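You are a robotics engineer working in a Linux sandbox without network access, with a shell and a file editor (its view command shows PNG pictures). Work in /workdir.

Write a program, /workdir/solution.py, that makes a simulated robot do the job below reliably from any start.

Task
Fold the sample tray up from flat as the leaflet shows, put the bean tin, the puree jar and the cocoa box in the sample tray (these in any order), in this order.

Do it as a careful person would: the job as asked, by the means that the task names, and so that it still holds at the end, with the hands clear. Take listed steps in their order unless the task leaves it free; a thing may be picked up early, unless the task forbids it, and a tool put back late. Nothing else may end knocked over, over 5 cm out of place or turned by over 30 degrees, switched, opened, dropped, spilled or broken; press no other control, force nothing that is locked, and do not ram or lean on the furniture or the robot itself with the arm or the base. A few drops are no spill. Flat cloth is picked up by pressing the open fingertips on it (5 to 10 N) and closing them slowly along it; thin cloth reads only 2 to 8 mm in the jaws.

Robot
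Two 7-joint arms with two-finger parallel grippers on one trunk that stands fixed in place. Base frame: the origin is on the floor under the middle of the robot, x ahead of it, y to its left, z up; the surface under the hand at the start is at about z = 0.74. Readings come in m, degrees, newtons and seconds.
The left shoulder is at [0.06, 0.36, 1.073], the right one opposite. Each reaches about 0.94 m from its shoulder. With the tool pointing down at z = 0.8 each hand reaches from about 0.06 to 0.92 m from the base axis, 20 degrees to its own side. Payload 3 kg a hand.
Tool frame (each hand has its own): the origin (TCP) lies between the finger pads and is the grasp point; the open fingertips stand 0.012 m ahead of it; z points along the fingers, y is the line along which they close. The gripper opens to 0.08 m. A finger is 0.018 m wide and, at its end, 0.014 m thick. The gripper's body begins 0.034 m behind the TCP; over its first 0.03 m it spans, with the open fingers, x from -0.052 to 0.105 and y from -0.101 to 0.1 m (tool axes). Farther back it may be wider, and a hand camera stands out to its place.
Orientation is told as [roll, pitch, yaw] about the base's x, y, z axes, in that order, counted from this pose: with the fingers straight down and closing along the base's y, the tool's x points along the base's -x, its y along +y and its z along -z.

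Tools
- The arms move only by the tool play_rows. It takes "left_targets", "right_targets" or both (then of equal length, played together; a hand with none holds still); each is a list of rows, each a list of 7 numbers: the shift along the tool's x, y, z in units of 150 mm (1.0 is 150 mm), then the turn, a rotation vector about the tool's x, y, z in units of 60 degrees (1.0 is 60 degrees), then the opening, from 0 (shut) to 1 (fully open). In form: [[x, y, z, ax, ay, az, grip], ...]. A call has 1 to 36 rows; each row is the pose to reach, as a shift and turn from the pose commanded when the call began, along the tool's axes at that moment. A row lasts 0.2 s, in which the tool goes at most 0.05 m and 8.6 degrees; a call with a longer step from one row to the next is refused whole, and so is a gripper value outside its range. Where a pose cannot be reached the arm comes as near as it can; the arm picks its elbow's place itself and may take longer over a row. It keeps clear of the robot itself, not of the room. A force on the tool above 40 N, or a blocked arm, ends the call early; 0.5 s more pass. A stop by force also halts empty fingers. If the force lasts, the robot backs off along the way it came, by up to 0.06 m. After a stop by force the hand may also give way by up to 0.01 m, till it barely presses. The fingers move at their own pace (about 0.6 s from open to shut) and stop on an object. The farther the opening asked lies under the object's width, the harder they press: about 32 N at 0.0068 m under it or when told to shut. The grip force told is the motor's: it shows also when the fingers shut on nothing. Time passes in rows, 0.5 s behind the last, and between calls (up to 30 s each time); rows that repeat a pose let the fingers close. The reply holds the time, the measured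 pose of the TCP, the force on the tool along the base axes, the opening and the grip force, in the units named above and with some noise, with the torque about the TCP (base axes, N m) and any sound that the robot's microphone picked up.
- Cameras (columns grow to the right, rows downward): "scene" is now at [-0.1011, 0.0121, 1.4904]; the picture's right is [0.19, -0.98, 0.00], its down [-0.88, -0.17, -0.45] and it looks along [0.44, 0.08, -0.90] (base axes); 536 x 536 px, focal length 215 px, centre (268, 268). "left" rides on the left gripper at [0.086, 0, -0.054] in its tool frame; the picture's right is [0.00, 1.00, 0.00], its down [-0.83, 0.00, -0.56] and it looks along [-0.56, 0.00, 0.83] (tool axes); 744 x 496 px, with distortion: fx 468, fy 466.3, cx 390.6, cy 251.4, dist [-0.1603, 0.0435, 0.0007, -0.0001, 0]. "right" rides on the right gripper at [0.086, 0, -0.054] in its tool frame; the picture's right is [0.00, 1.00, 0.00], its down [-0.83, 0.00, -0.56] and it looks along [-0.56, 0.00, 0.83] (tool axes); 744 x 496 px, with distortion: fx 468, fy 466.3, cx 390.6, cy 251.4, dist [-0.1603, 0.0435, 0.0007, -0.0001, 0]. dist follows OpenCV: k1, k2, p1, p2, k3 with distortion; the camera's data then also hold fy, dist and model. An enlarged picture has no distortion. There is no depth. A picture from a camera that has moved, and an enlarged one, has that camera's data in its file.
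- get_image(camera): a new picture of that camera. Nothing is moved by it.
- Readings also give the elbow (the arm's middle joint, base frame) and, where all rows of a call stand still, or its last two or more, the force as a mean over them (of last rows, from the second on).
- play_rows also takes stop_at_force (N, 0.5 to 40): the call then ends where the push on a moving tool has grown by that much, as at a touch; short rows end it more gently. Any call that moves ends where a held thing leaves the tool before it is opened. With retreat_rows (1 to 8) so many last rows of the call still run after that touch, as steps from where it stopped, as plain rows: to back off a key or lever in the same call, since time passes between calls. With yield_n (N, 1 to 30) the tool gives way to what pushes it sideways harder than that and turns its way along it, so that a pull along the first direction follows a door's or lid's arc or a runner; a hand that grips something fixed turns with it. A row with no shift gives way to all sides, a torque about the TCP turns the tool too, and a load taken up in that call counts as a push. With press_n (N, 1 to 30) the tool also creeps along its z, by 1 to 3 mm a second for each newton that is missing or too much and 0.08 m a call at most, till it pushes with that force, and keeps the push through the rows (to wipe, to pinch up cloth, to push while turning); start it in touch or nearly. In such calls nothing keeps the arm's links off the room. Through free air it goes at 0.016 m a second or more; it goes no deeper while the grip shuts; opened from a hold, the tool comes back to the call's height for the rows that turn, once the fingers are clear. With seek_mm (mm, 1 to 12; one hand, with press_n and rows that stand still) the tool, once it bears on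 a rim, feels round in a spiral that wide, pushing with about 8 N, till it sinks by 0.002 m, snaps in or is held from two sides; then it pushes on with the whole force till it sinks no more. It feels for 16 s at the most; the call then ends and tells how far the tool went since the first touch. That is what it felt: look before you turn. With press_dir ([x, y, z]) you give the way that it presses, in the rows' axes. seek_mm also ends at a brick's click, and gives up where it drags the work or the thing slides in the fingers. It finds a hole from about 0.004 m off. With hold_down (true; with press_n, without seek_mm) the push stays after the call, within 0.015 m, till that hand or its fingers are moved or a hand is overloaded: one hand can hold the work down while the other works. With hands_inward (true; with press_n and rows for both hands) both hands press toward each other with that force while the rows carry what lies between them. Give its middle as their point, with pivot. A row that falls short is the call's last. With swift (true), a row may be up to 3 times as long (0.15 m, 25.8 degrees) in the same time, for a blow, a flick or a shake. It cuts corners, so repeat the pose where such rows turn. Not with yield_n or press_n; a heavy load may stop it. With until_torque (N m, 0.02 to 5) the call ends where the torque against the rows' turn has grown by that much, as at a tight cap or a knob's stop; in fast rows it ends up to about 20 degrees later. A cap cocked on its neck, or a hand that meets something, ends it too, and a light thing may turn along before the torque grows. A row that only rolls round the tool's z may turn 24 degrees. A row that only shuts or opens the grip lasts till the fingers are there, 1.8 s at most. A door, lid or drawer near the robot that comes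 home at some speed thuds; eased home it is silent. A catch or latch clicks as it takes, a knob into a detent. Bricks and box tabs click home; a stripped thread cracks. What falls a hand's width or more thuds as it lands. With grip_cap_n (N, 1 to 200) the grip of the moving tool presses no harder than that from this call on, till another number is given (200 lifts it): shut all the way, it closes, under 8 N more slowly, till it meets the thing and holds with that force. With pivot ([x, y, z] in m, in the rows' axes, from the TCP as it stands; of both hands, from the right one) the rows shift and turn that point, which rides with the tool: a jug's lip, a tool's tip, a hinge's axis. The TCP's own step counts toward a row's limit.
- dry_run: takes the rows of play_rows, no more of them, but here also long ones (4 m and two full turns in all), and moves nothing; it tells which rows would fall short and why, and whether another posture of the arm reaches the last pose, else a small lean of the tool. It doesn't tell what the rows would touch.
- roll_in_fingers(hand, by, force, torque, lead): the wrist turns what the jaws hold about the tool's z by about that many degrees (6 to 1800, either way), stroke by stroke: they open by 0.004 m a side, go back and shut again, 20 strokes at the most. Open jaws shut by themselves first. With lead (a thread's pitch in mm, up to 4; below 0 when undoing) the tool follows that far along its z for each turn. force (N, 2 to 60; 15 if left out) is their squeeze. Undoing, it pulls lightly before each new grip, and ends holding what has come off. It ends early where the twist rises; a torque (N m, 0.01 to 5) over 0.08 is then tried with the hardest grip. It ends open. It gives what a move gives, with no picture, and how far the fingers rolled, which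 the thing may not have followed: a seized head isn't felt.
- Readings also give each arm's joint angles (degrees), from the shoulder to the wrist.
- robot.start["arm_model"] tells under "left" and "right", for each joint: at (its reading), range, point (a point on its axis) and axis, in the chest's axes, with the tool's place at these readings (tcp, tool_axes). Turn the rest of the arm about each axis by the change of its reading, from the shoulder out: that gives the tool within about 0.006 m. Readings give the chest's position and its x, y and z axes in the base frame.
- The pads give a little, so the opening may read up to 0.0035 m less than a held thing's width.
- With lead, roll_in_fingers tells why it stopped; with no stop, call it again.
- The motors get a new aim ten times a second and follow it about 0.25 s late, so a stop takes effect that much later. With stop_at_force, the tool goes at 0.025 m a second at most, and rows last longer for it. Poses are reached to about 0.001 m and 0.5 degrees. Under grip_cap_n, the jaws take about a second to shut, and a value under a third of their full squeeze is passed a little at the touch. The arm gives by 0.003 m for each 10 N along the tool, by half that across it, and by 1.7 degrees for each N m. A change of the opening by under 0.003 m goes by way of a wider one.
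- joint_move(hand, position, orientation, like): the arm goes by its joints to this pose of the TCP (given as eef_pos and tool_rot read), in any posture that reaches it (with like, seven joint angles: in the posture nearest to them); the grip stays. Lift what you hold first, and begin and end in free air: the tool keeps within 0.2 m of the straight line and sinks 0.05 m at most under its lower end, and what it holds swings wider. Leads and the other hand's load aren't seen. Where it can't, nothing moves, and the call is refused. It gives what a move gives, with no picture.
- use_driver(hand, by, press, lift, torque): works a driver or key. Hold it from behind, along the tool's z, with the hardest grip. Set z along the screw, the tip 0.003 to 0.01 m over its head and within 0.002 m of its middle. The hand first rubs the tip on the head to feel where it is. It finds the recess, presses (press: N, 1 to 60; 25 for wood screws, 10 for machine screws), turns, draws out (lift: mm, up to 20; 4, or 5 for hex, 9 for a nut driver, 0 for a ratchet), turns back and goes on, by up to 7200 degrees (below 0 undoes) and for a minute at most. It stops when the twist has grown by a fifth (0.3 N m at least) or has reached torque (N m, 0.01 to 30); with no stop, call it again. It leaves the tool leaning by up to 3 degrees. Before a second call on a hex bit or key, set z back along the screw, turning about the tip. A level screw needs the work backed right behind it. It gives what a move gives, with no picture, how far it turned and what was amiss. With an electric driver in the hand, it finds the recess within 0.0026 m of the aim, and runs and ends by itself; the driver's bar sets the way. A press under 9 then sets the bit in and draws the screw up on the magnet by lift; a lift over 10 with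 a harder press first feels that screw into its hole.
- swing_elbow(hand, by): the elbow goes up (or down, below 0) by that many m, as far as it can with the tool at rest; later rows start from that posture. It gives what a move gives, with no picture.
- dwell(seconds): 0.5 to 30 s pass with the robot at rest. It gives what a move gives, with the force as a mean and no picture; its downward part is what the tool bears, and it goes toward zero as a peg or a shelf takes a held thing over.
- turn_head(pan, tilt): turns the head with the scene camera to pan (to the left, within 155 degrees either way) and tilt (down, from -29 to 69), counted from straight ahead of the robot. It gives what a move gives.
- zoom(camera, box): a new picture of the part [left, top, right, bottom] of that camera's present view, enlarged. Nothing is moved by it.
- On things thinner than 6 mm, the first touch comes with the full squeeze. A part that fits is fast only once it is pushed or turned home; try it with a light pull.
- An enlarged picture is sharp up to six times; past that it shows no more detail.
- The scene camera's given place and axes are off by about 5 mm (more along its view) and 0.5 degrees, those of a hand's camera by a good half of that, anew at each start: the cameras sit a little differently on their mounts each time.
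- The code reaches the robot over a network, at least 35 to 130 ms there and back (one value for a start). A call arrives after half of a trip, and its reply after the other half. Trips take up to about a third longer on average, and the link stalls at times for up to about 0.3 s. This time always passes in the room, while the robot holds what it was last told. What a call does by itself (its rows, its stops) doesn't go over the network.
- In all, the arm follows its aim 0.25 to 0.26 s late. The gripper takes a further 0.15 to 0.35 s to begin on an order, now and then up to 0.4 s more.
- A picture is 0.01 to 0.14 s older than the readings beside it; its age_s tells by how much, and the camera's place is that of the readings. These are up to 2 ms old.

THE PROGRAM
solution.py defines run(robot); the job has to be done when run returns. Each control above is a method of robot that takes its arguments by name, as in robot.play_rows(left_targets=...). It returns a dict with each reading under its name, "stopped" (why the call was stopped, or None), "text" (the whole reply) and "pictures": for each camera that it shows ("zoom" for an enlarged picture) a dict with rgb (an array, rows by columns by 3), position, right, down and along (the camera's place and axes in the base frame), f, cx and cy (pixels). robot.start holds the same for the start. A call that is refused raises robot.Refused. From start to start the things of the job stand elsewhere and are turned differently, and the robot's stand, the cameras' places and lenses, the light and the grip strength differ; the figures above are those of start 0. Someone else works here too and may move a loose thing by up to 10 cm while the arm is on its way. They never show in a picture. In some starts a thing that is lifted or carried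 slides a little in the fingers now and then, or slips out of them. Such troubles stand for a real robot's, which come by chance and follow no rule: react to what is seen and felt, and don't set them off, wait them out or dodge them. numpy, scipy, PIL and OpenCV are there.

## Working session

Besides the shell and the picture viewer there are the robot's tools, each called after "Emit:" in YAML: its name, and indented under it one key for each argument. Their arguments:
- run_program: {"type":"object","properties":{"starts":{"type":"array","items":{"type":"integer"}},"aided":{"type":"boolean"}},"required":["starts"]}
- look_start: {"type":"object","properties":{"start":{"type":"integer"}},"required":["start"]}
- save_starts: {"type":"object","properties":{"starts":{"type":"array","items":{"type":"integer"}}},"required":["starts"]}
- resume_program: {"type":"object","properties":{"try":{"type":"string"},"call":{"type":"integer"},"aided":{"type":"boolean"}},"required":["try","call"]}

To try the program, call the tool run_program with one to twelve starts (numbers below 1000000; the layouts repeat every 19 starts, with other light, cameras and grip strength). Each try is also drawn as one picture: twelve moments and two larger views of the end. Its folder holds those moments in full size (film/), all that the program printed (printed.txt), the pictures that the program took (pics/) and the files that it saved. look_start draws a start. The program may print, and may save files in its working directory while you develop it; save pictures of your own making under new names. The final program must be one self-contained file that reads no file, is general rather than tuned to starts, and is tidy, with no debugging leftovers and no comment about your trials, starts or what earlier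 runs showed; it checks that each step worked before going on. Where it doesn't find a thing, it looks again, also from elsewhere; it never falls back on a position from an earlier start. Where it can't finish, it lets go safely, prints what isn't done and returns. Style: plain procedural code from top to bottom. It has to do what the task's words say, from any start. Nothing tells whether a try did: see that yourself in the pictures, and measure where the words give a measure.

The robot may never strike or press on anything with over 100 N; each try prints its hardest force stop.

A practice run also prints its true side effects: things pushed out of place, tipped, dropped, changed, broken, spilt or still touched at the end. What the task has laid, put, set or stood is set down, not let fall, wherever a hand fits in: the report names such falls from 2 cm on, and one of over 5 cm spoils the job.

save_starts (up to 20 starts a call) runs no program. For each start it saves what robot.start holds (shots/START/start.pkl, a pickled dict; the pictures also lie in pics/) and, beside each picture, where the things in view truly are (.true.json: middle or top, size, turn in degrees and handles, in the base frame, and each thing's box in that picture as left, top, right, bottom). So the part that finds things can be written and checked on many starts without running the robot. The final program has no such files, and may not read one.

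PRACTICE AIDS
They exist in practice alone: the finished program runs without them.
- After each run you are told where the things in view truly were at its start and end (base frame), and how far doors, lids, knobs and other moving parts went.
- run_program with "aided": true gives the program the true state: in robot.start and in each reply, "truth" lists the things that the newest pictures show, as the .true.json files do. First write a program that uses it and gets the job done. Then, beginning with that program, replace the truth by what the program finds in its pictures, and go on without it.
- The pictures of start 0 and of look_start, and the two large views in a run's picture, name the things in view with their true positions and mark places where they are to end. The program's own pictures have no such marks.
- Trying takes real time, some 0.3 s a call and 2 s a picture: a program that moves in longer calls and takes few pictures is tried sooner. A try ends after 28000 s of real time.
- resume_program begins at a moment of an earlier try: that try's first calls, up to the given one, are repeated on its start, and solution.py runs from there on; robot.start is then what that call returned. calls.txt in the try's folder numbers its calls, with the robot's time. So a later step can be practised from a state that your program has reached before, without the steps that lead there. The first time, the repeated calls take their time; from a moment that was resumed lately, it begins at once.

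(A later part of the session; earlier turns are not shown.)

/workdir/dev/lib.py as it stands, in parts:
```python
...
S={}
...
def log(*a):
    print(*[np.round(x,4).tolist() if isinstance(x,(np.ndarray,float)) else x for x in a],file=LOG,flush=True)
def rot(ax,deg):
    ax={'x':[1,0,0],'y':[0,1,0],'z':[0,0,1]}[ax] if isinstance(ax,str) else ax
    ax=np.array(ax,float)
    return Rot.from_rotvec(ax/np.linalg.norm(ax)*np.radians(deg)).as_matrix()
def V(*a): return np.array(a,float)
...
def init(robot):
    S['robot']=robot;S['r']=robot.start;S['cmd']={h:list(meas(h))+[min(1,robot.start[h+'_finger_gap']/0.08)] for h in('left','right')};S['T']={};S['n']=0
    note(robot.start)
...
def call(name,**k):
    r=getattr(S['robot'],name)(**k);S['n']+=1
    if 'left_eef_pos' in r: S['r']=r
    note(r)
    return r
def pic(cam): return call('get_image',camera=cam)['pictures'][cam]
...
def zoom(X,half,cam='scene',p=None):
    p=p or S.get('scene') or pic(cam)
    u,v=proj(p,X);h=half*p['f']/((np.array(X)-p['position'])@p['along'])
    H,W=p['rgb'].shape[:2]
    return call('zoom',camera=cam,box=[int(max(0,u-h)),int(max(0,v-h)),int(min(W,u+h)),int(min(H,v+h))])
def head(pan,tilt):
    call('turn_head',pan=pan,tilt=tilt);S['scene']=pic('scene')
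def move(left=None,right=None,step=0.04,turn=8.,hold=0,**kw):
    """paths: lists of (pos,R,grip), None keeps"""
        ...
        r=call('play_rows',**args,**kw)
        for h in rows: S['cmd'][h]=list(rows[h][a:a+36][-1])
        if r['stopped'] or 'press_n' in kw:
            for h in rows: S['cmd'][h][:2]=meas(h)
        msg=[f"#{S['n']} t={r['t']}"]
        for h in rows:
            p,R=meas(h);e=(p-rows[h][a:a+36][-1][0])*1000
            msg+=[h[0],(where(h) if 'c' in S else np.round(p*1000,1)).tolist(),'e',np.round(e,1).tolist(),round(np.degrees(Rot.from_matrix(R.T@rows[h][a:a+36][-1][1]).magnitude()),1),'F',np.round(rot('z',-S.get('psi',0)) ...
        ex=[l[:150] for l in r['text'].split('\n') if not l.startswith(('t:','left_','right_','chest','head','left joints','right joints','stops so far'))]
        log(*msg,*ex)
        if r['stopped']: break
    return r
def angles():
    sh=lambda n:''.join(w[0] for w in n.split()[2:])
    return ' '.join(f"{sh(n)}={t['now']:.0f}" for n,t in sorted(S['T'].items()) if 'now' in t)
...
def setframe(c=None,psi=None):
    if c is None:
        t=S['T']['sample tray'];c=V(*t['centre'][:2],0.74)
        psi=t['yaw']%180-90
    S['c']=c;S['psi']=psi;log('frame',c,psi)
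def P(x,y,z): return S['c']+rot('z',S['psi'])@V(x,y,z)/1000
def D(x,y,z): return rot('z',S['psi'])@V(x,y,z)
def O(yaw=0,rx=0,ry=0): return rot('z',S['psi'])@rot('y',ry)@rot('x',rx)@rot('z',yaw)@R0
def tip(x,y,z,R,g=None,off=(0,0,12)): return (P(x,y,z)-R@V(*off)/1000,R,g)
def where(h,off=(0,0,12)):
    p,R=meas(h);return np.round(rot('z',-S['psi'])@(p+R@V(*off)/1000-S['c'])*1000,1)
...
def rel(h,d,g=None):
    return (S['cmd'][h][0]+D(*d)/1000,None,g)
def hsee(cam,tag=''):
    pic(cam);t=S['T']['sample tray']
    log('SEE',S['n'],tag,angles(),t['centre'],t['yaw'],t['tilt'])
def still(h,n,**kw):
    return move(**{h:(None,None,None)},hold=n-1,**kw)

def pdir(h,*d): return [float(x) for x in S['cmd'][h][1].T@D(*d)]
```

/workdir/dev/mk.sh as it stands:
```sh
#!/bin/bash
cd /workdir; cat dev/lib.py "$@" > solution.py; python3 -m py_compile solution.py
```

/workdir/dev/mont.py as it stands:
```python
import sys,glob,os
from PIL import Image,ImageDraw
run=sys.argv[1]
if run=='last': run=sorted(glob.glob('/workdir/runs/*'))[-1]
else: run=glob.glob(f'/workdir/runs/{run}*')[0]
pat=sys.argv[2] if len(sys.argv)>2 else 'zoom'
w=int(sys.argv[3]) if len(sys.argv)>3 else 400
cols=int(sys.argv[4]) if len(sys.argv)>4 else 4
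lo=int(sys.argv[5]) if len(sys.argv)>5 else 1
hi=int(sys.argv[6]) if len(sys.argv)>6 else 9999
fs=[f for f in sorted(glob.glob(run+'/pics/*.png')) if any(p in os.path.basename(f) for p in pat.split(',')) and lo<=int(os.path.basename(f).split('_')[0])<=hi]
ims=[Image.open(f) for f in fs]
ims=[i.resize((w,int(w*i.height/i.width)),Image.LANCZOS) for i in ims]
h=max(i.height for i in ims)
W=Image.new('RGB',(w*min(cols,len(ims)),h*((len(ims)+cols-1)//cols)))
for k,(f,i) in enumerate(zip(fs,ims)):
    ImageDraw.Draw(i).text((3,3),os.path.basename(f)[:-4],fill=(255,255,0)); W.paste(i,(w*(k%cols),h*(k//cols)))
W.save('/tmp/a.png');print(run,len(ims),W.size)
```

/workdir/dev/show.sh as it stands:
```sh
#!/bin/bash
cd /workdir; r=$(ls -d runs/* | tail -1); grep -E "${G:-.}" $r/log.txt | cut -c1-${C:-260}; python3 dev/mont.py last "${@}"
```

View /tmp/a.png

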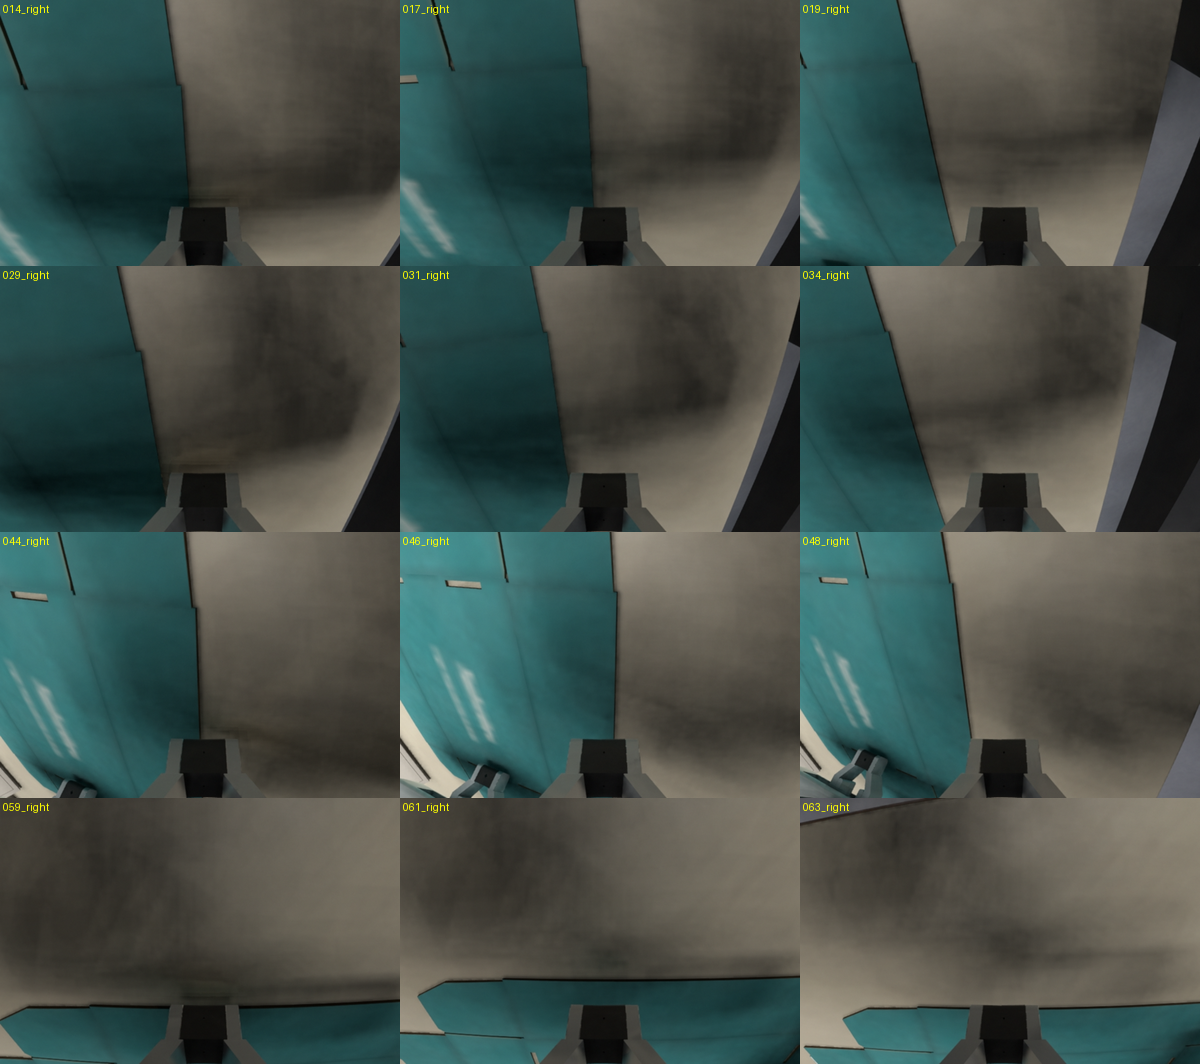

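```bash
cd /workdir; cat >> dev/lib.py <<'E'
def F(h): return rot('z',-S['psi'])@S['r'][h+'_force']
def touch(h,d=(0,0,-1),maxd=15,f=2.0,step=0.0006):
    return move(**{h:rel(h,V(*d)*maxd)},step=step,stop_at_force=f)
def hold(h,n=20):
    touch(h,f=3,step=0.001)
    return still(h,8,press_n=n,hold_down=True)
def hz(cam,X,half=0.06,tag=''):
    p=pic(cam);t=S['T']['sample tray']
    log('SEE',S['n'],tag,angles(),t['centre'],t['yaw'],t['tilt'])
    if half:
        try: zoom(X,half,cam,p)
        except Exception as e: log('nozoom')
E
cat > dev/e2.py <<'E'
def run(robot):
    init(robot);setframe();head(0,50)
    RL=O(-90,rx=-25);RR=O(90)
    move(left=tip(0,80,100,RL,0),right=tip(-150,-60,100,RR,0))
    move(left=tip(-30,80,10,RL,0),right=tip(-145,-60,8,RR,0),hold=2)
    hold('left')
    for RR,x0,N in((O(90),-141,5),(O(90,ry=10),-141,5),(O(90,ry=-20),-141,5),(O(0),-136,5)):
        log('VARIANT')
        move(right=tip(x0,-50,20,RR,0))
        move(right=tip(x0,-50,8,RR,0))
        touch('right')
        z=where('right')[2]
        still('right',16,press_n=N,press_dir=pdir('right',1,0,0))
        hz('left',P(-123,-50,10),0.04)
        x,y,z=where('right');L=57
        for a0,a1 in((0,5),(5,20)):
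            move(right=[tip(x+L-L*np.cos(np.radians(a)),y,z+L*np.sin(np.radians(a)),RR) for a in np.linspace(a0,a1,9)[1:]],hold=0,**({'press_n':N,'press_dir':pdir('right',1,0,0)}))
            hz('left',P(-123,-50,10),0.04)
        move(right=tip(-160,-50,30,RR));hsee('right','rel')
E
dev/mk.sh dev/e2.py
```

```text
(no output)
```

Emit:
run_program:
  starts: [0]
  aided: true

```text
start 0: the program ran to its end; ended at 71 s after 62 calls; force stops 0; side effects: sample tray is still touched; picture: runs/008_start0/film.png
truly, at the start (base frame, m): sample tray middle [0.496, 0.041, 0.741], turned 84.0 degrees; bean tin middle [0.476, 0.354, 0.765], turned 27.0 degrees; sample tray inside top [0.492, 0.041, 0.742], turned 84.0 degrees; puree jar middle [0.576, -0.257, 0.764], turned 158.0 degrees; cocoa box middle [0.36, -0.274, 0.763], turned -75.0 degrees; sample tray left front ear middle [0.574, -0.101, 0.741], turned to 0.0 degrees (shut 90.0, open 0.0); sample tray left inner wall middle [0.474, -0.154, 0.741], turned to 0.0 degrees (shut 90.0, open 0.0); sample tray left wall top middle [0.478, -0.123, 0.741], turned to 0.0 degrees (shut 90.0, open 0.0); sample tray left outer wall middle [0.481, -0.093, 0.741], turned to 0.0 degrees (shut 90.0, open 0.0); sample tray right outer wall middle [0.51, 0.175, 0.741], turned to 0.0 degrees (shut 90.0, open 0.0); sample tray right wall top middle [0.514, 0.205, 0.741], turned to 0.0 degrees (shut 90.0, open 0.0); sample tray right front ear middle [0.603, 0.163, 0.741], turned to 0.0 degrees (shut 90.0, open 0.0); sample tray right inner wall middle [0.517, 0.235, 0.741], turned to 0.0 degrees (shut 90.0, open 0.0); sample tray right back ear middle [0.418, 0.183, 0.741], turned to 0.0 degrees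 (shut 90.0, open 0.0); sample tray front wall middle [0.59, 0.031, 0.741], turned to 0.0 degrees (shut 90.0, open 0.0); sample tray back wall middle [0.402, 0.051, 0.741], turned to 0.0 degrees (shut 90.0, open 0.0)
truly, at the end (base frame, m): sample tray middle [0.505, 0.038, 0.741], turned 87.0 degrees; bean tin middle [0.476, 0.354, 0.765], turned 27.0 degrees; sample tray inside top [0.501, 0.039, 0.742], turned 87.0 degrees; puree jar middle [0.576, -0.257, 0.764], turned 158.0 degrees; cocoa box middle [0.36, -0.274, 0.763], turned -75.0 degrees; sample tray right outer wall middle [0.511, 0.173, 0.741], turned to 0.0 degrees (shut 90.0, open 0.0); sample tray right back ear middle [0.418, 0.176, 0.741], turned to 0.1 degrees (shut 90.0, open 0.0); sample tray right wall top middle [0.512, 0.204, 0.741], turned to -0.0 degrees (shut 90.0, open 0.0); sample tray back wall middle [0.41, 0.043, 0.741], turned to 0.3 degrees (shut 90.0, open 0.0); sample tray right inner wall middle [0.514, 0.234, 0.741], turned to -0.0 degrees (shut 90.0, open 0.0); sample tray left back ear middle [0.405, -0.09, 0.741], turned to 0.0 degrees (shut 90.0, open 0.0); sample tray front wall middle [0.599, 0.034, 0.741], turned to 0.0 degrees (shut 90.0, open 0.0); sample tray left outer wall middle [0.498, -0.096, 0.741], turned to 0.0 degrees (shut 90.0, open 0.0); sample tray left wall top middle [0.497, -0.127, 0.741], turned to -0.0 degrees (shut 90.0, open 0.0); sample tray left inner wall middle [0.495, -0.157, 0.741], turned to -0.0 degrees (shut 90.0, open 0.0); sample tray left front ear middle [0.591, -0.099, 0.741], turned to -0.0 degrees (shut 90.0, open 0.0)
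truly, parts that move: sample tray left front ear turns from 90 (shut) to 0 (open) degrees: 0 at the start, 0 to 0 on the way, -0 at the end; sample tray left inner wall turns from 90 (shut) to 0 (open) degrees: 0 at the start, 0 to 0 on the way, -0 at the end; sample tray left wall top turns from 90 (shut) to 0 (open) degrees: 0 at the start, 0 to 0 on the way, -0 at the end; sample tray left outer wall turns from 90 (shut) to 0 (open) degrees: 0 at the start, 0 to 0 on the way, 0 at the end; sample tray right outer wall turns from 90 (shut) to 0 (open) degrees: 0 at the start, 0 to 0 on the way, 0 at the end; sample tray right wall top turns from 90 (shut) to 0 (open) degrees: 0 at the start, 0 to 0 on the way, -0 at the end; sample tray right front ear turns from 90 (shut) to 0 (open) degrees: 0 at the start, 0 to 0 on the way, 0 at the end; sample tray right inner wall turns from 90 (shut) to 0 (open) degrees: 0 at the start, 0 to 0 on the way, -0 at the end
```

```bash
cd /workdir; C=150 dev/show.sh zoom 400 3
```

```text
frame [0.496, 0.041, 0.74] -6.0
#3 t=4.5 l [-1.0, 78.8, 100.4] e [-1.2, -1.0, 0.3] 0.6 F [-0.2, -0.4, -0.2] g 0.0 r [-152.2, -60.0, 100.1] e [-2.3, 0.3, 0.1] 0.4 F [0.5, 0.5, 0.0] g 
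#4 t=6.1 l [-29.2, 81.0, 10.5] e [0.8, 1.0, 0.5] 0.3 F [-0.3, 0.2, 0.1] g 0.0 r [-144.5, -60.2, 7.9] e [0.5, -0.2, -0.1] 0.4 F [-1.0, 1.0, -0.2] g 0.0
#5 t=8.1 l [-30.4, 80.5, 6.0] e [-0.4, 0.6, 11.0] 0.3 F [-0.1, -0.6, 0.1] g 0.0 stopped in row 7 (left hand): the force on the tool changed by as much
#6 t=10.2 l [-28.9, 78.8, 5.6] e [1.3, -1.9, -0.4] 0.4 F [-2.7, 4.9, 19.4] g 0.0
VARIANT
#7 t=11.0 r [-141.1, -50.1, 20.8] e [-0.1, -0.1, 0.8] 0.4 F [0.7, -0.0, 0.3] g 0.0
#8 t=11.8 r [-141.2, -51.2, 7.9] e [-0.3, -1.1, -0.1] 0.4 F [-0.2, 0.4, 0.1] g 0.0
#9 t=15.5 r [-140.3, -50.7, 0.4] e [0.6, -0.7, 7.4] 0.4 F [-0.4, 0.7, -0.3] g 0.0 stopped in row 16 (right hand): the force on the tool changed by as 
#10 t=19.3 r [-132.5, -51.3, 0.4] e [7.7, -1.4, 0.0] 0.1 F [-4.8, -3.3, 1.1] g 0.0
SEE 11  bw=0 fw=0 lbe=0 lfe=0 liw=0 low=-0 lwt=0 rbe=0 rfe=0 riw=-0 row=0 rwt=-0 [0.499, 0.038, 0.741] 85.0 0
#13 t=21.7 r [-131.5, -51.7, 3.8] e [0.8, -0.5, -1.6] 0.3 F [-4.1, -1.9, -0.7] g 0.0
SEE 14  bw=3 fw=0 lbe=0 lfe=0 liw=0 low=-0 lwt=0 rbe=0 rfe=0 riw=-0 row=0 rwt=-0 [0.499, 0.038, 0.741] 85.0 0
#16 t=24.1 r [-123.4, -50.3, 21.3] e [5.7, 0.4, 1.4] 0.4 F [0.3, 0.5, -0.1] g 0.0
SEE 17  bw=0 fw=0 lbe=0 lfe=0 liw=0 low=0 lwt=0 rbe=0 rfe=0 riw=-0 row=0 rwt=-0 [0.5, 0.038, 0.741] 85.0 0
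#19 t=25.2 r [-160.6, -51.0, 31.3] e [-0.7, -0.9, 1.3] 0.2 F [-0.3, -0.1, -1.0] g 0.0
SEE 20 rel bw=0 fw=0 lbe=0 lfe=-0 liw=0 low=0 lwt=0 rbe=0 rfe=0 riw=-0 row=0 rwt=-0 [0.5, 0.038, 0.741] 85.0 0
VARIANT
#21 t=26.3 r [-140.8, -50.7, 20.8] e [0.1, -0.7, 0.8] 0.4 F [0.4, 0.3, 0.1] g 0.0
#22 t=27.1 r [-141.1, -50.5, 8.9] e [-0.1, -0.5, 0.9] 0.3 F [0.5, -0.0, 0.8] g 0.0
#23 t=29.9 r [-141.5, -50.3, 2.6] e [-0.5, -0.2, 9.6] 0.3 F [0.1, -0.5, 0.0] g 0.0 stopped in row 11 (right hand): the force on the tool changed by as
#24 t=33.7 r [-128.7, -51.0, 2.9] e [12.7, -2.0, 0.3] 0.2 F [-4.9, -0.4, 1.4] g 0.0
SEE 25  bw=0 fw=0 lbe=0 lfe=-0 liw=-0 low=-0 lwt=0 rbe=0 rfe=0 riw=-0 row=0 rwt=-0 [0.501, 0.038, 0.741] 86.0 0
#27 t=36.0 r [-127.3, -51.3, 6.6] e [1.1, -0.5, -1.3] 0.2 F [-3.8, -1.8, -0.3] g 0.0
SEE 28  bw=4 fw=0 lbe=0 lfe=-0 liw=-0 low=-0 lwt=0 rbe=0 rfe=0 riw=-0 row=0 rwt=-0 [0.502, 0.038, 0.741] 86.0 0
#30 t=38.4 r [-121.7, -49.9, 23.7] e [3.5, 0.6, 1.3] 0.5 F [-0.1, -0.4, 0.3] g 0.0
SEE 31  bw=0 fw=0 lbe=0 lfe=-0 liw=-0 low=0 lwt=0 rbe=0 rfe=0 riw=-0 row=0 rwt=-0 [0.503, 0.038, 0.741] 86.0 0
#33 t=39.4 r [-160.2, -50.9, 28.7] e [-0.3, -0.8, -1.3] 0.4 F [0.4, -0.8, 0.3] g 0.0
SEE 34 rel bw=0 fw=0 lbe=0 lfe=-0 liw=-0 low=0 lwt=0 rbe=0 rfe=0 riw=-0 row=0 rwt=-0 [0.503, 0.038, 0.741] 86.0 0
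VARIANT
#35 t=40.9 r [-142.6, -50.2, 19.9] e [-1.7, -0.0, -0.1] 0.3 F [-0.5, -0.7, -0.6] g 0.0
#36 t=41.7 r [-142.2, -50.7, 8.0] e [-1.3, -0.5, 0.0] 0.2 F [-0.8, 0.5, 0.1] g 0.0
#37 t=43.7 r [-142.1, -50.6, 4.9] e [-1.2, -0.4, 11.9] 0.2 F [0.6, 0.3, 1.7] g 0.0 stopped in row 7 (right hand): the force on the tool changed by as 
#38 t=47.5 r [-117.8, -49.9, 4.8] e [24.3, -1.9, -0.1] 0.1 F [-0.6, -1.1, 1.3] g 0.0
SEE 39  bw=0 fw=0 lbe=0 lfe=-0 liw=-0 low=-0 lwt=-0 rbe=0 rfe=0 riw=-0 row=0 rwt=-0 [0.503, 0.038, 0.741] 86.0 0
#41 t=49.9 r [-102.9, -50.6, 9.6] e [14.5, -2.2, -0.1] 0.2 F [-0.9, -0.3, -0.7] g 0.0
SEE 42  bw=0 fw=0 lbe=0 lfe=-0 liw=-0 low=-0 lwt=-0 rbe=0 rfe=0 riw=-0 row=0 rwt=-0 [0.503, 0.038, 0.741] 86.0 0
#44 t=52.2 r [-100.8, -49.5, 24.2] e [13.5, -1.0, -0.1] 0.3 F [0.3, -0.2, 0.3] g 0.0
SEE 45  bw=0 fw=0 lbe=0 lfe=-0 liw=-0 low=-0 lwt=-0 rbe=0 rfe=0 riw=-0 row=0 rwt=-0 [0.503, 0.038, 0.741] 86.0 0
#47 t=53.4 r [-157.9, -51.1, 28.9] e [1.9, -1.3, -1.1] 0.1 F [-0.6, 0.5, -0.1] g 0.0
SEE 48 rel bw=0 fw=0 lbe=0 lfe=-0 liw=-0 low=-0 lwt=-0 rbe=0 rfe=0 riw=-0 row=0 rwt=-0 [0.503, 0.038, 0.741] 86.0 0
VARIANT
#49 t=56.5 r [-134.9, -50.2, 20.2] e [1.1, -0.3, 0.2] 0.3 F [-0.2, -0.3, -1.0] g 0.0
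#50 t=57.2 r [-135.4, -51.0, 8.3] e [0.5, -1.0, 0.3] 0.2 F [0.6, -0.0, -0.2] g 0.0
#51 t=60.9 r [-136.0, -51.0, 0.7] e [-0.1, -1.0, 7.7] 0.2 F [0.7, 0.3, -0.4] g 0.0 stopped in row 15 (right hand): the force on the tool changed by as
#52 t=64.7 r [-122.2, -51.5, 0.6] e [13.7, -1.9, -0.1] 0.2 F [-3.8, -0.5, 1.7] g 0.0
SEE 53  bw=0 fw=0 lbe=0 lfe=-0 liw=-0 low=-0 lwt=-0 rbe=0 rfe=0 riw=-0 row=0 rwt=-0 [0.503, 0.038, 0.741] 87.0 0
#55 t=67.1 r [-120.7, -52.1, 3.8] e [1.3, -0.7, -1.8] 0.3 F [-5.4, -3.0, -0.1] g 0.0
SEE 56  bw=3 fw=0 lbe=0 lfe=-0 liw=-0 low=0 lwt=-0 rbe=0 rfe=0 riw=-0 row=0 rwt=-0 [0.504, 0.038, 0.741] 87.0 0
#58 t=69.5 r [-115.0, -49.9, 22.0] e [3.9, 1.2, 1.9] 0.2 F [0.2, -0.2, 0.7] g 0.0
SEE 59  bw=0 fw=0 lbe=0 lfe=-0 liw=-0 low=0 lwt=-0 rbe=0 rfe=0 riw=-0 row=0 rwt=-0 [0.505, 0.038, 0.741] 87.0 0
#61 t=70.6 r [-159.1, -50.7, 30.3] e [0.7, -0.8, 0.3] 0.5 F [1.0, 0.8, 0.4] g 0.0
SEE 62 rel bw=0 fw=0 lbe=0 lfe=-0 liw=-0 low=0 lwt=-0 rbe=0 rfe=0 riw=-0 row=0 rwt=-0 [0.505, 0.038, 0.741] 87.0 0
/workdir/runs/008_start0 12 (1200, 1072)
```

View /tmp/a.png

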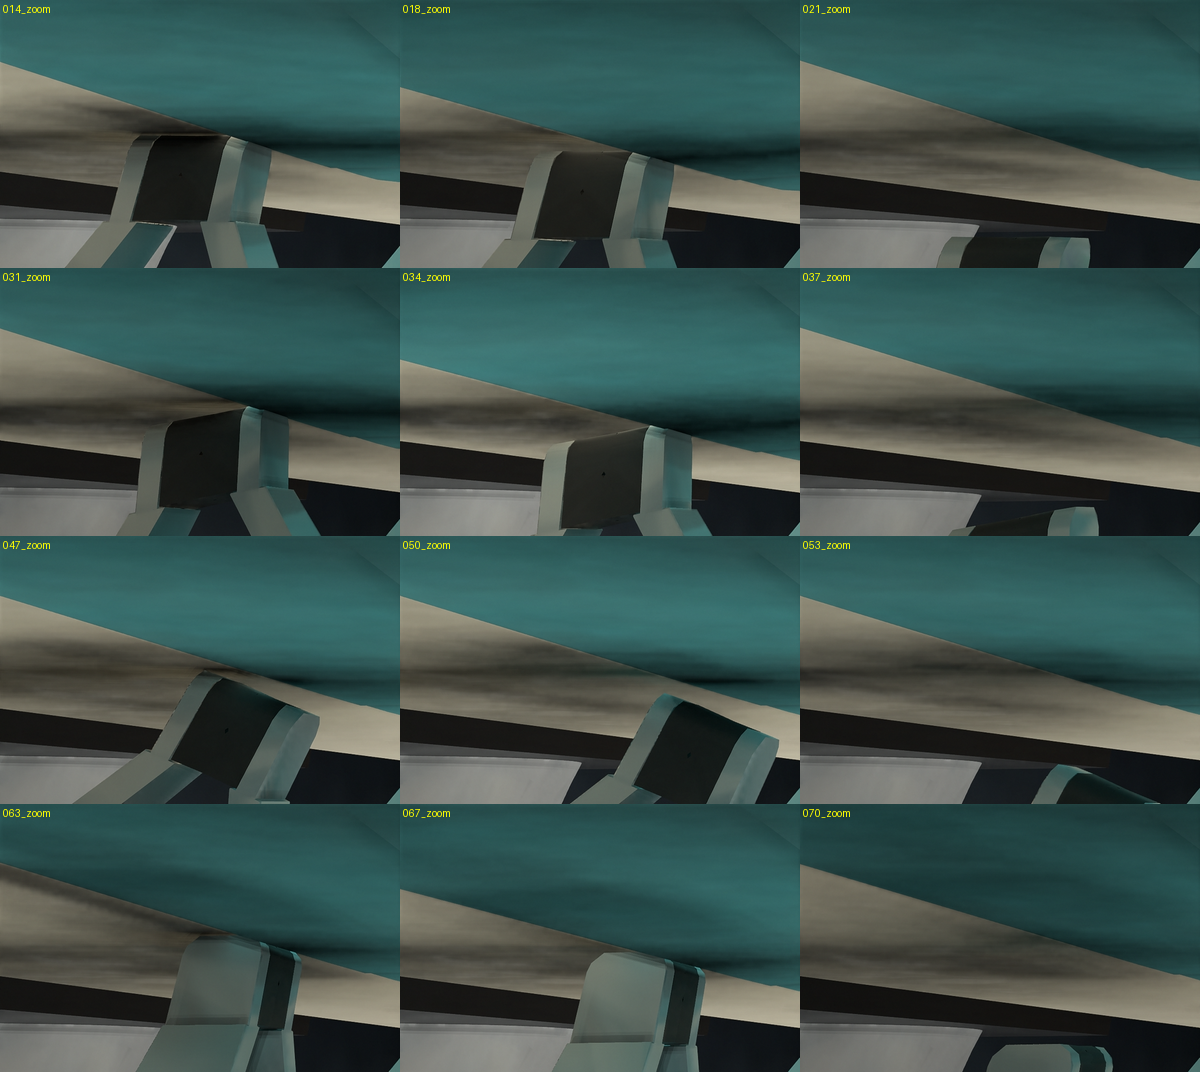

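```bash
cd /workdir; cat > dev/e2.py <<'E'
def run(robot):
    init(robot);setframe();head(0,50)
    RL=O(-90,rx=-25);RR=O(90)
    move(left=tip(0,80,100,RL,1),right=tip(-150,-60,100,RR,0))
    move(left=tip(0,60,10,RL,1),right=tip(-145,-60,12,RR,0),hold=2)
    hold('left',25)
    log('VARIANT closed')
    RR=O(90)
    move(right=tip(-141,-50,6,RR,0))
    touch('right')
    still('right',12,press_n=8,press_dir=pdir('right',1,0,0))
    x,y,z=where('right');L=57
    for a0,a1 in((0,10),(10,20),(20,35)):
        move(right=[tip(x+0.06*a+L-L*np.cos(np.radians(a)),y,z+L*np.sin(np.radians(a)),RR) for a in np.linspace(a0,a1,6)[1:]])
        hz('left',P(-115,-50,15),0.05)
    move(right=tip(-160,-50,40,RR));hsee('left','rel')
    log('VARIANT open')
    RR=O(90,ry=-2.5)
    off=(0,-40,12) if (RR@V(0,-1,0))@D(1,0,0)<0 else (0,40,12)
    move(right=tip(-128,-50,40,RR,1,off))
    move(right=tip(-128,-50,6,RR,1,off))
    touch('right')
    move(right=(None,None,0),hold=6,grip_cap_n=4)
    hz('left',P(-115,-50,15),0.05)
    p0=S['cmd']['right'][0]
    for a0,a1 in((0,10),(10,20),(20,35)):
        move(right=[(p0+D(L-L*np.cos(np.radians(a)),0,L*np.sin(np.radians(a)))/1000,None,0) for a in np.linspace(a0,a1,6)[1:]])
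        hz('left',P(-115,-50,15),0.05)
    move(right=(None,None,1),hold=4);hsee('left','rel')
E
dev/mk.sh dev/e2.py
```

```text
(no output)
```

Emit:
run_program:
  starts: [0]
  aided: true

```text
start 0: the program ran to its end; ended at 44 s after 37 calls; force stops 1, the hardest at 40 N; side effects: sample tray is still touched; picture: runs/009_start0/film.png
truly, at the start (base frame, m): sample tray middle [0.496, 0.041, 0.741], turned 84.0 degrees; bean tin middle [0.476, 0.354, 0.765], turned 27.0 degrees; sample tray inside top [0.492, 0.041, 0.742], turned 84.0 degrees; puree jar middle [0.576, -0.257, 0.764], turned 158.0 degrees; cocoa box middle [0.36, -0.274, 0.763], turned -75.0 degrees; sample tray left front ear middle [0.574, -0.101, 0.741], turned to 0.0 degrees (shut 90.0, open 0.0); sample tray left inner wall middle [0.474, -0.154, 0.741], turned to 0.0 degrees (shut 90.0, open 0.0); sample tray left wall top middle [0.478, -0.123, 0.741], turned to 0.0 degrees (shut 90.0, open 0.0); sample tray left outer wall middle [0.481, -0.093, 0.741], turned to 0.0 degrees (shut 90.0, open 0.0); sample tray right outer wall middle [0.51, 0.175, 0.741], turned to 0.0 degrees (shut 90.0, open 0.0); sample tray right wall top middle [0.514, 0.205, 0.741], turned to 0.0 degrees (shut 90.0, open 0.0); sample tray right front ear middle [0.603, 0.163, 0.741], turned to 0.0 degrees (shut 90.0, open 0.0); sample tray right inner wall middle [0.517, 0.235, 0.741], turned to 0.0 degrees (shut 90.0, open 0.0); sample tray right back ear middle [0.418, 0.183, 0.741], turned to 0.0 degrees (shut 90.0, open 0.0); sample tray front wall middle [0.59, 0.031, 0.741], turned to 0.0 degrees (shut 90.0, open 0.0); sample tray back wall middle [0.402, 0.051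, 0.741], turned to 0.0 degrees (shut 90.0, open 0.0)
truly, at the end (base frame, m): sample tray middle [0.512, 0.04, 0.741], turned 89.0 degrees; bean tin middle [0.476, 0.354, 0.765], turned 27.0 degrees; sample tray inside top [0.508, 0.04, 0.742], turned 89.0 degrees; puree jar middle [0.576, -0.257, 0.764], turned 158.0 degrees; cocoa box middle [0.36, -0.274, 0.763], turned -75.0 degrees; sample tray back wall middle [0.419, 0.042, 0.748], turned to 13.4 degrees (shut 90.0, open 0.0); sample tray right outer wall middle [0.515, 0.175, 0.741], turned to 0.0 degrees (shut 90.0, open 0.0); sample tray left back ear middle [0.417, -0.09, 0.747], turned to 0.0 degrees (shut 90.0, open 0.0); sample tray right back ear middle [0.423, 0.175, 0.747], turned to 0.0 degrees (shut 90.0, open 0.0); sample tray front wall middle [0.607, 0.038, 0.741], turned to 0.1 degrees (shut 90.0, open 0.0); sample tray right inner wall middle [0.517, 0.236, 0.741], turned to -0.0 degrees (shut 90.0, open 0.0); sample tray left outer wall middle [0.51, -0.094, 0.741], turned to 0.0 degrees (shut 90.0, open 0.0); sample tray left wall top middle [0.509, -0.125, 0.741], turned to -0.0 degrees (shut 90.0, open 0.0); sample tray left inner wall middle [0.508, -0.155, 0.741], turned to -0.0 degrees (shut 90.0, open 0.0); sample tray left front ear middle [0.603, -0.095, 0.741], turned to 0.2 degrees (shut 90.0, open 0.0); leaflet middle [0.806, 0.039, 0.873], turned -94.0 degrees
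truly, parts that move: sample tray left front ear turns from 90 (shut) to 0 (open) degrees: 0 at the start, 0 to 0.3 on the way, 0.2 at the end; sample tray left inner wall turns from 90 (shut) to 0 (open) degrees: 0 at the start, 0 to 0 on the way, -0 at the end; sample tray left wall top turns from 90 (shut) to 0 (open) degrees: 0 at the start, 0 to 0 on the way, -0 at the end; sample tray left outer wall turns from 90 (shut) to 0 (open) degrees: 0 at the start, 0 to 0.3 on the way, 0 at the end; sample tray right outer wall turns from 90 (shut) to 0 (open) degrees: 0 at the start, 0 to 0.1 on the way, 0 at the end; sample tray right wall top turns from 90 (shut) to 0 (open) degrees: 0 at the start, 0 to 0 on the way, -0 at the end; sample tray right front ear turns from 90 (shut) to 0 (open) degrees: 0 at the start, 0 to 0.1 on the way, 0.1 at the end; sample tray right inner wall turns from 90 (shut) to 0 (open) degrees: 0 at the start, 0 to 0 on the way, -0 at the end
```

```bash
cd /workdir; C=130 dev/show.sh zoom 400 4
```

```text
frame [0.496, 0.041, 0.74] -6.0
#3 t=4.5 l [-0.9, 78.7, 100.7] e [-1.1, -1.1, 0.6] 0.6 F [-0.1, -0.4, -0.2] g 0.0798 r [-152.4, -60.3, 100.2] e [-2.5, -0.1, 0.2] 
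#4 t=6.1 l [0.7, 61.2, 11.3] e [0.9, 1.1, 1.3] 0.3 F [-0.5, -0.3, 0.2] g 0.0798 r [-145.1, -60.3, 11.9] e [-0.1, -0.3, -0.1] 0.2 F
#5 t=7.9 l [0.3, 61.0, 6.0] e [0.4, 0.9, 11.0] 0.2 F [-0.0, 0.4, 0.2] g 0.0798 stopped in row 6 (left hand): the force on the tool
#6 t=10.1 l [1.7, 59.1, 5.4] e [1.2, -2.0, -0.6] 0.2 F [-4.8, 6.7, 24.5] g 0.0798
VARIANT closed
#7 t=10.9 r [-141.5, -50.2, 7.1] e [-0.5, -0.2, 1.1] 0.2 F [-0.3, -0.1, 0.0] g 0.0
#8 t=13.9 r [-141.3, -51.0, 0.5] e [-0.4, -1.0, 9.5] 0.2 F [-0.0, 0.4, 0.6] g 0.0 stopped in row 12 (right hand): the force on the
#9 t=16.9 r [-133.1, -51.4, 0.6] e [8.2, -1.2, 0.1] 0.3 F [-6.9, -3.0, 2.5] g 0.0
#10 t=18.4 r [-131.3, -51.5, 9.1] e [0.4, -0.1, -1.4] 0.3 F [-6.4, -4.1, 0.0] g 0.0
SEE 11  bw=9 fw=0 lbe=0 lfe=-0 liw=0 low=0 lwt=0 rbe=0 rfe=0 riw=-0 row=0 rwt=-0 [0.499, 0.038, 0.741] 84.0 0
#13 t=20.2 r [-128.4, -51.8, 19.0] e [0.0, -0.4, -1.1] 0.3 F [-7.6, -2.0, -0.6] g 0.0
SEE 14  bw=19 fw=0 lbe=0 lfe=-0 liw=-0 low=-0 lwt=0 rbe=0 rfe=0 riw=-0 row=0 rwt=-0 [0.499, 0.038, 0.741] 84.0 0
#16 t=22.0 r [-121.8, -51.9, 32.4] e [-1.1, -0.3, -0.9] 0.3 F [-8.5, -2.4, 2.0] g 0.0
SEE 17  bw=34 fw=0 lbe=0 lfe=-0 liw=-0 low=0 lwt=0 rbe=0 rfe=0 riw=-0 row=0 rwt=-0 [0.5, 0.038, 0.741] 85.0 0
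#19 t=22.9 r [-157.0, -48.5, 39.9] e [3.0, 1.1, -0.1] 0.4 F [0.7, -0.0, -0.2] g 0.0
SEE 20 rel bw=11 fw=0 lbe=0 lfe=-0 liw=-0 low=0 lwt=0 rbe=0 rfe=0 riw=-0 row=0 rwt=-0 [0.5, 0.038, 0.741] 85.0 0
VARIANT open
#21 t=24.0 r [-84.2, -49.2, 41.8] e [3.9, 0.4, 0.1] 0.3 F [-0.1, 0.1, -0.1] g 0.0797
#22 t=24.8 r [-84.1, -49.0, 8.2] e [4.0, 0.6, 0.5] 0.4 F [0.3, 0.3, 0.0] g 0.0797
#23 t=27.4 r [-85.5, -48.7, 3.1] e [2.6, 1.0, 10.4] 0.4 F [0.2, 0.0, -0.2] g 0.0797 stopped in row 10 (right hand): the force on t
#24 t=34.1 r [-87.8, -50.0, 2.4] e [-2.4, -1.0, -0.7] 0.5 F [-7.2, -2.8, 2.3] g 0.0537
SEE 25  bw=11 fw=0 lbe=0 lfe=-0 liw=-0 low=0 lwt=-0 rbe=0 rfe=0 riw=-0 row=0 rwt=-0 [0.501, 0.038, 0.741] 85.0 0
#27 t=37.3 r [-85.9, -49.9, 11.7] e [-1.4, -1.1, -1.3] 0.4 F [0.9, 0.3, 0.1] g 0.0447 stopped in row 5 (left hand): the force on t
SEE 28  bw=13 fw=0 lbe=0 lfe=0 liw=-0 low=0 lwt=-0 rbe=0 rfe=0 riw=-0 row=0 rwt=-0 [0.508, 0.039, 0.741] 87.0 0
#30 t=39.9 r [-82.1, -48.4, 23.0] e [-0.0, 0.3, 0.4] 0.1 F [-0.5, -0.5, 0.6] g 0.0268
SEE 31  bw=13 fw=0 lbe=0 lfe=0 liw=-0 low=0 lwt=-0 rbe=0 rfe=0 riw=-0 row=0 rwt=-0 [0.512, 0.04, 0.741] 89.0 0
#33 t=41.6 r [-76.0, -47.9, 35.8] e [-0.8, 0.8, 0.0] 0.2 F [0.8, -0.5, -0.4] g 0.0
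SEE 34  bw=13 fw=0 lbe=0 lfe=0 liw=-0 low=0 lwt=-0 rbe=0 rfe=0 riw=-0 row=0 rwt=-0 [0.512, 0.04, 0.741] 89.0 0
#36 t=44.2 r [-76.2, -47.9, 35.8] e [-1.0, 0.9, 0.0] 0.2 F [-0.6, 0.7, -0.6] g 0.0796
SEE 37 rel bw=13 fw=0 lbe=0 lfe=0 liw=-0 low=0 lwt=-0 rbe=0 rfe=0 riw=-0 row=0 rwt=-0 [0.512, 0.04, 0.741] 89.0 0
/workdir/runs/009_start0 7 (1600, 536)
```

View /tmp/a.png

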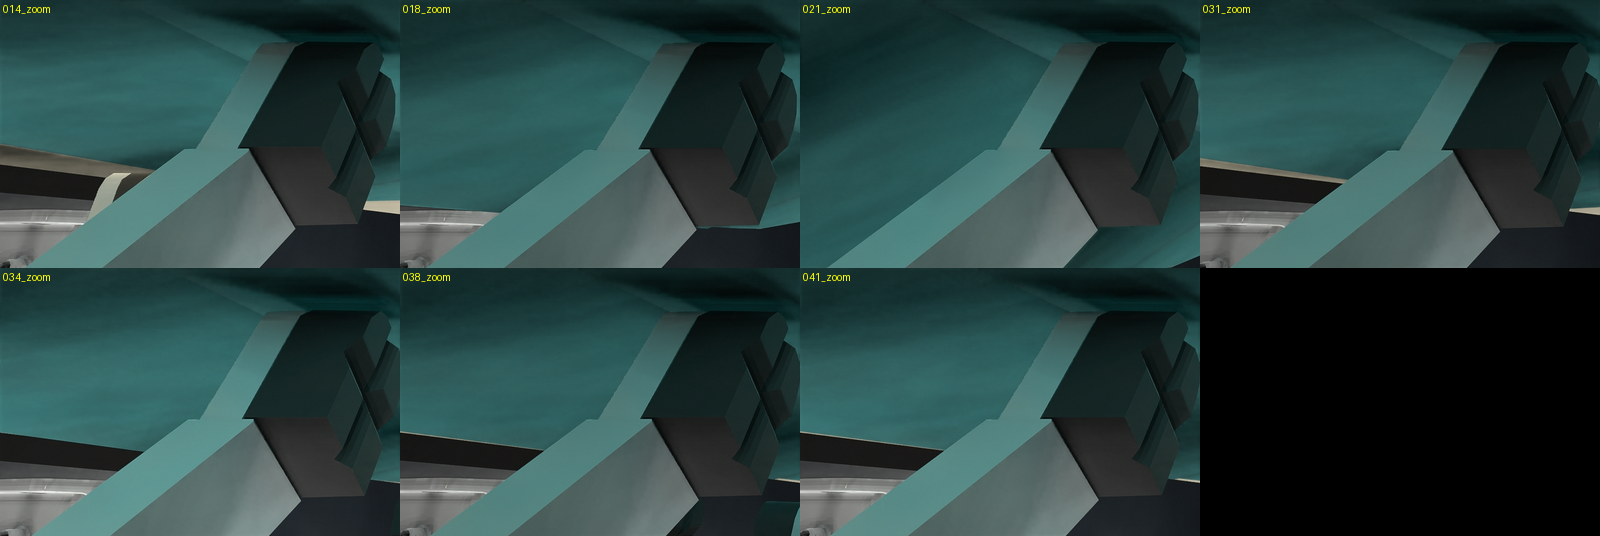

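```bash
cd /workdir; python3 - <<'E'
s=open('dev/lib.py').read()
s=s.replace("return still(h,8,press_n=n,hold_down=True)","return still(h,8,press_n=n,hold_down=True,press_dir=pdir(h,0,0,-1))")
s=s.replace("ex=[l[:150] for","ex=[l.replace('the force on the tool','F')[:70] for")
s+='''
def cs(a): return np.cos(np.radians(a)),np.sin(np.radians(a))
def lead(R,d,half=14):
    """offset of the finger corner that leads along tray direction d"""
    return (0,half*np.sign((R@V(0,1,0))@D(*d)),12)
'''
open('dev/lib.py','w').write(s)
E
cat > dev/e3.py <<'E'
def run(robot):
    init(robot);setframe();head(0,50)
    RR=O(90)
    move(left=tip(30,50,150,O(-90),1),right=tip(-150,-60,100,RR,0))
    RL=O(-180)
    move(left=tip(30,45,100,RL,1))
    move(left=tip(30,45,6,RL,1),right=tip(-141,-70,5,RR,0),hold=1)
    hold('left',22)
    touch('right')
    still('right',12,press_n=7,press_dir=pdir('right',1,0,0))
    off=lead(RR,(1,0,0))
    x,y,z=where('right',off);L=57;hx=x+L;log('edge',x,y,z)
    def arc(a,r,t,rx=0): return tip(hx-r*cs(a)[0],y,z+r*cs(a)[1],O(90,ry=t,rx=rx),0,off)
    move(right=[arc(a,L-0.05*a,0) for a in np.arange(2,41,2)])
    hsee('left',40)
    move(right=[arc(40+20*k,55-9*k,-30*k,20*k) for k in np.linspace(0,1,9)[1:]])
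    hsee('left',60)
    a0=60
    for a1 in (75,90,100,110,118):
        move(right=[arc(a,46,-30,20) for a in np.linspace(a0,a1,8)[1:]],hold=1)
        r=call('dwell',seconds=4);log('F',F('right'))
        hsee('left',a1)
        a0=a1-40
        move(right=[arc(a,46,-30,20) for a in np.linspace(a1,a0,6)[1:]])
        hsee('left','rel')
        r=call('dwell',seconds=4);log('F',F('right'))
    call('dwell',seconds=30);hsee('left','rel30')
    call('dwell',seconds=30);hsee('left','rel60')
E
dev/mk.sh dev/e3.py
```

```text
(no output)
```

Emit:
run_program:
  starts: [0]
  aided: true

```text
start 0: the program ran to its end; ended at 153 s after 47 calls; force stops 0; side effects: sample tray is still touched; picture: runs/010_start0/film.png
truly, at the start (base frame, m): sample tray middle [0.496, 0.041, 0.741], turned 84.0 degrees; bean tin middle [0.476, 0.354, 0.765], turned 27.0 degrees; sample tray inside top [0.492, 0.041, 0.742], turned 84.0 degrees; puree jar middle [0.576, -0.257, 0.764], turned 158.0 degrees; cocoa box middle [0.36, -0.274, 0.763], turned -75.0 degrees; sample tray left front ear middle [0.574, -0.101, 0.741], turned to 0.0 degrees (shut 90.0, open 0.0); sample tray left inner wall middle [0.474, -0.154, 0.741], turned to 0.0 degrees (shut 90.0, open 0.0); sample tray left wall top middle [0.478, -0.123, 0.741], turned to 0.0 degrees (shut 90.0, open 0.0); sample tray left outer wall middle [0.481, -0.093, 0.741], turned to 0.0 degrees (shut 90.0, open 0.0); sample tray right outer wall middle [0.51, 0.175, 0.741], turned to 0.0 degrees (shut 90.0, open 0.0); sample tray right wall top middle [0.514, 0.205, 0.741], turned to 0.0 degrees (shut 90.0, open 0.0); sample tray right front ear middle [0.603, 0.163, 0.741], turned to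 0.0 degrees (shut 90.0, open 0.0); sample tray right inner wall middle [0.517, 0.235, 0.741], turned to 0.0 degrees (shut 90.0, open 0.0); sample tray right back ear middle [0.418, 0.183, 0.741], turned to 0.0 degrees (shut 90.0, open 0.0); sample tray front wall middle [0.59, 0.031, 0.741], turned to 0.0 degrees (shut 90.0, open 0.0); sample tray back wall middle [0.402, 0.051, 0.741], turned to 0.0 degrees (shut 90.0, open 0.0)
truly, at the end (base frame, m): sample tray middle [0.499, 0.04, 0.741], turned 84.0 degrees; bean tin middle [0.476, 0.354, 0.765], turned 27.0 degrees; sample tray inside top [0.495, 0.04, 0.742], turned 84.0 degrees; cocoa box middle [0.36, -0.274, 0.763], turned -75.0 degrees; sample tray left back ear middle [0.393, -0.083, 0.746], turned to 0.0 degrees (shut 90.0, open 0.0); sample tray front wall middle [0.593, 0.03, 0.741], turned to 0.0 degrees (shut 90.0, open 0.0); sample tray back wall middle [0.405, 0.049, 0.747], turned to 11.4 degrees (shut 90.0, open 0.0); sample tray right outer wall middle [0.513, 0.173, 0.741], turned to 0.0 degrees (shut 90.0, open 0.0); sample tray right front ear middle [0.605, 0.162, 0.741], turned to 0.0 degrees (shut 90.0, open 0.0); sample tray left outer wall middle [0.485, -0.094, 0.741], turned to 0.0 degrees (shut 90.0, open 0.0); sample tray right wall top middle [0.516, 0.204, 0.741], turned to -0.0 degrees (shut 90.0, open 0.0); sample tray right back ear middle [0.42, 0.181, 0.746], turned to 0.0 degrees (shut 90.0, open 0.0); sample tray right inner wall middle [0.519, 0.234, 0.741], turned to -0.0 degrees (shut 90.0, open 0.0); sample tray left front ear middle [0.577, -0.102, 0.741], turned to 0.0 degrees (shut 90.0, open 0.0); leaflet middle [0.806, 0.039, 0.873], turned -94.0 degrees
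truly, parts that move: sample tray left front ear turns from 90 (shut) to 0 (open) degrees: 0 at the start, 0 to 0 on the way, 0 at the end; sample tray left inner wall turns from 90 (shut) to 0 (open) degrees: 0 at the start, 0 to 0 on the way, -0 at the end; sample tray left wall top turns from 90 (shut) to 0 (open) degrees: 0 at the start, 0 to 0 on the way, -0 at the end; sample tray left outer wall turns from 90 (shut) to 0 (open) degrees: 0 at the start, 0 to 0 on the way, 0 at the end; sample tray right outer wall turns from 90 (shut) to 0 (open) degrees: 0 at the start, 0 to 0 on the way, 0 at the end; sample tray right wall top turns from 90 (shut) to 0 (open) degrees: 0 at the start, 0 to 0 on the way, -0 at the end; sample tray right front ear turns from 90 (shut) to 0 (open) degrees: 0 at the start, 0 to 0 on the way, 0 at the end; sample tray right inner wall turns from 90 (shut) to 0 (open) degrees: 0 at the start, 0 to 0 on the way, -0 at the end
```

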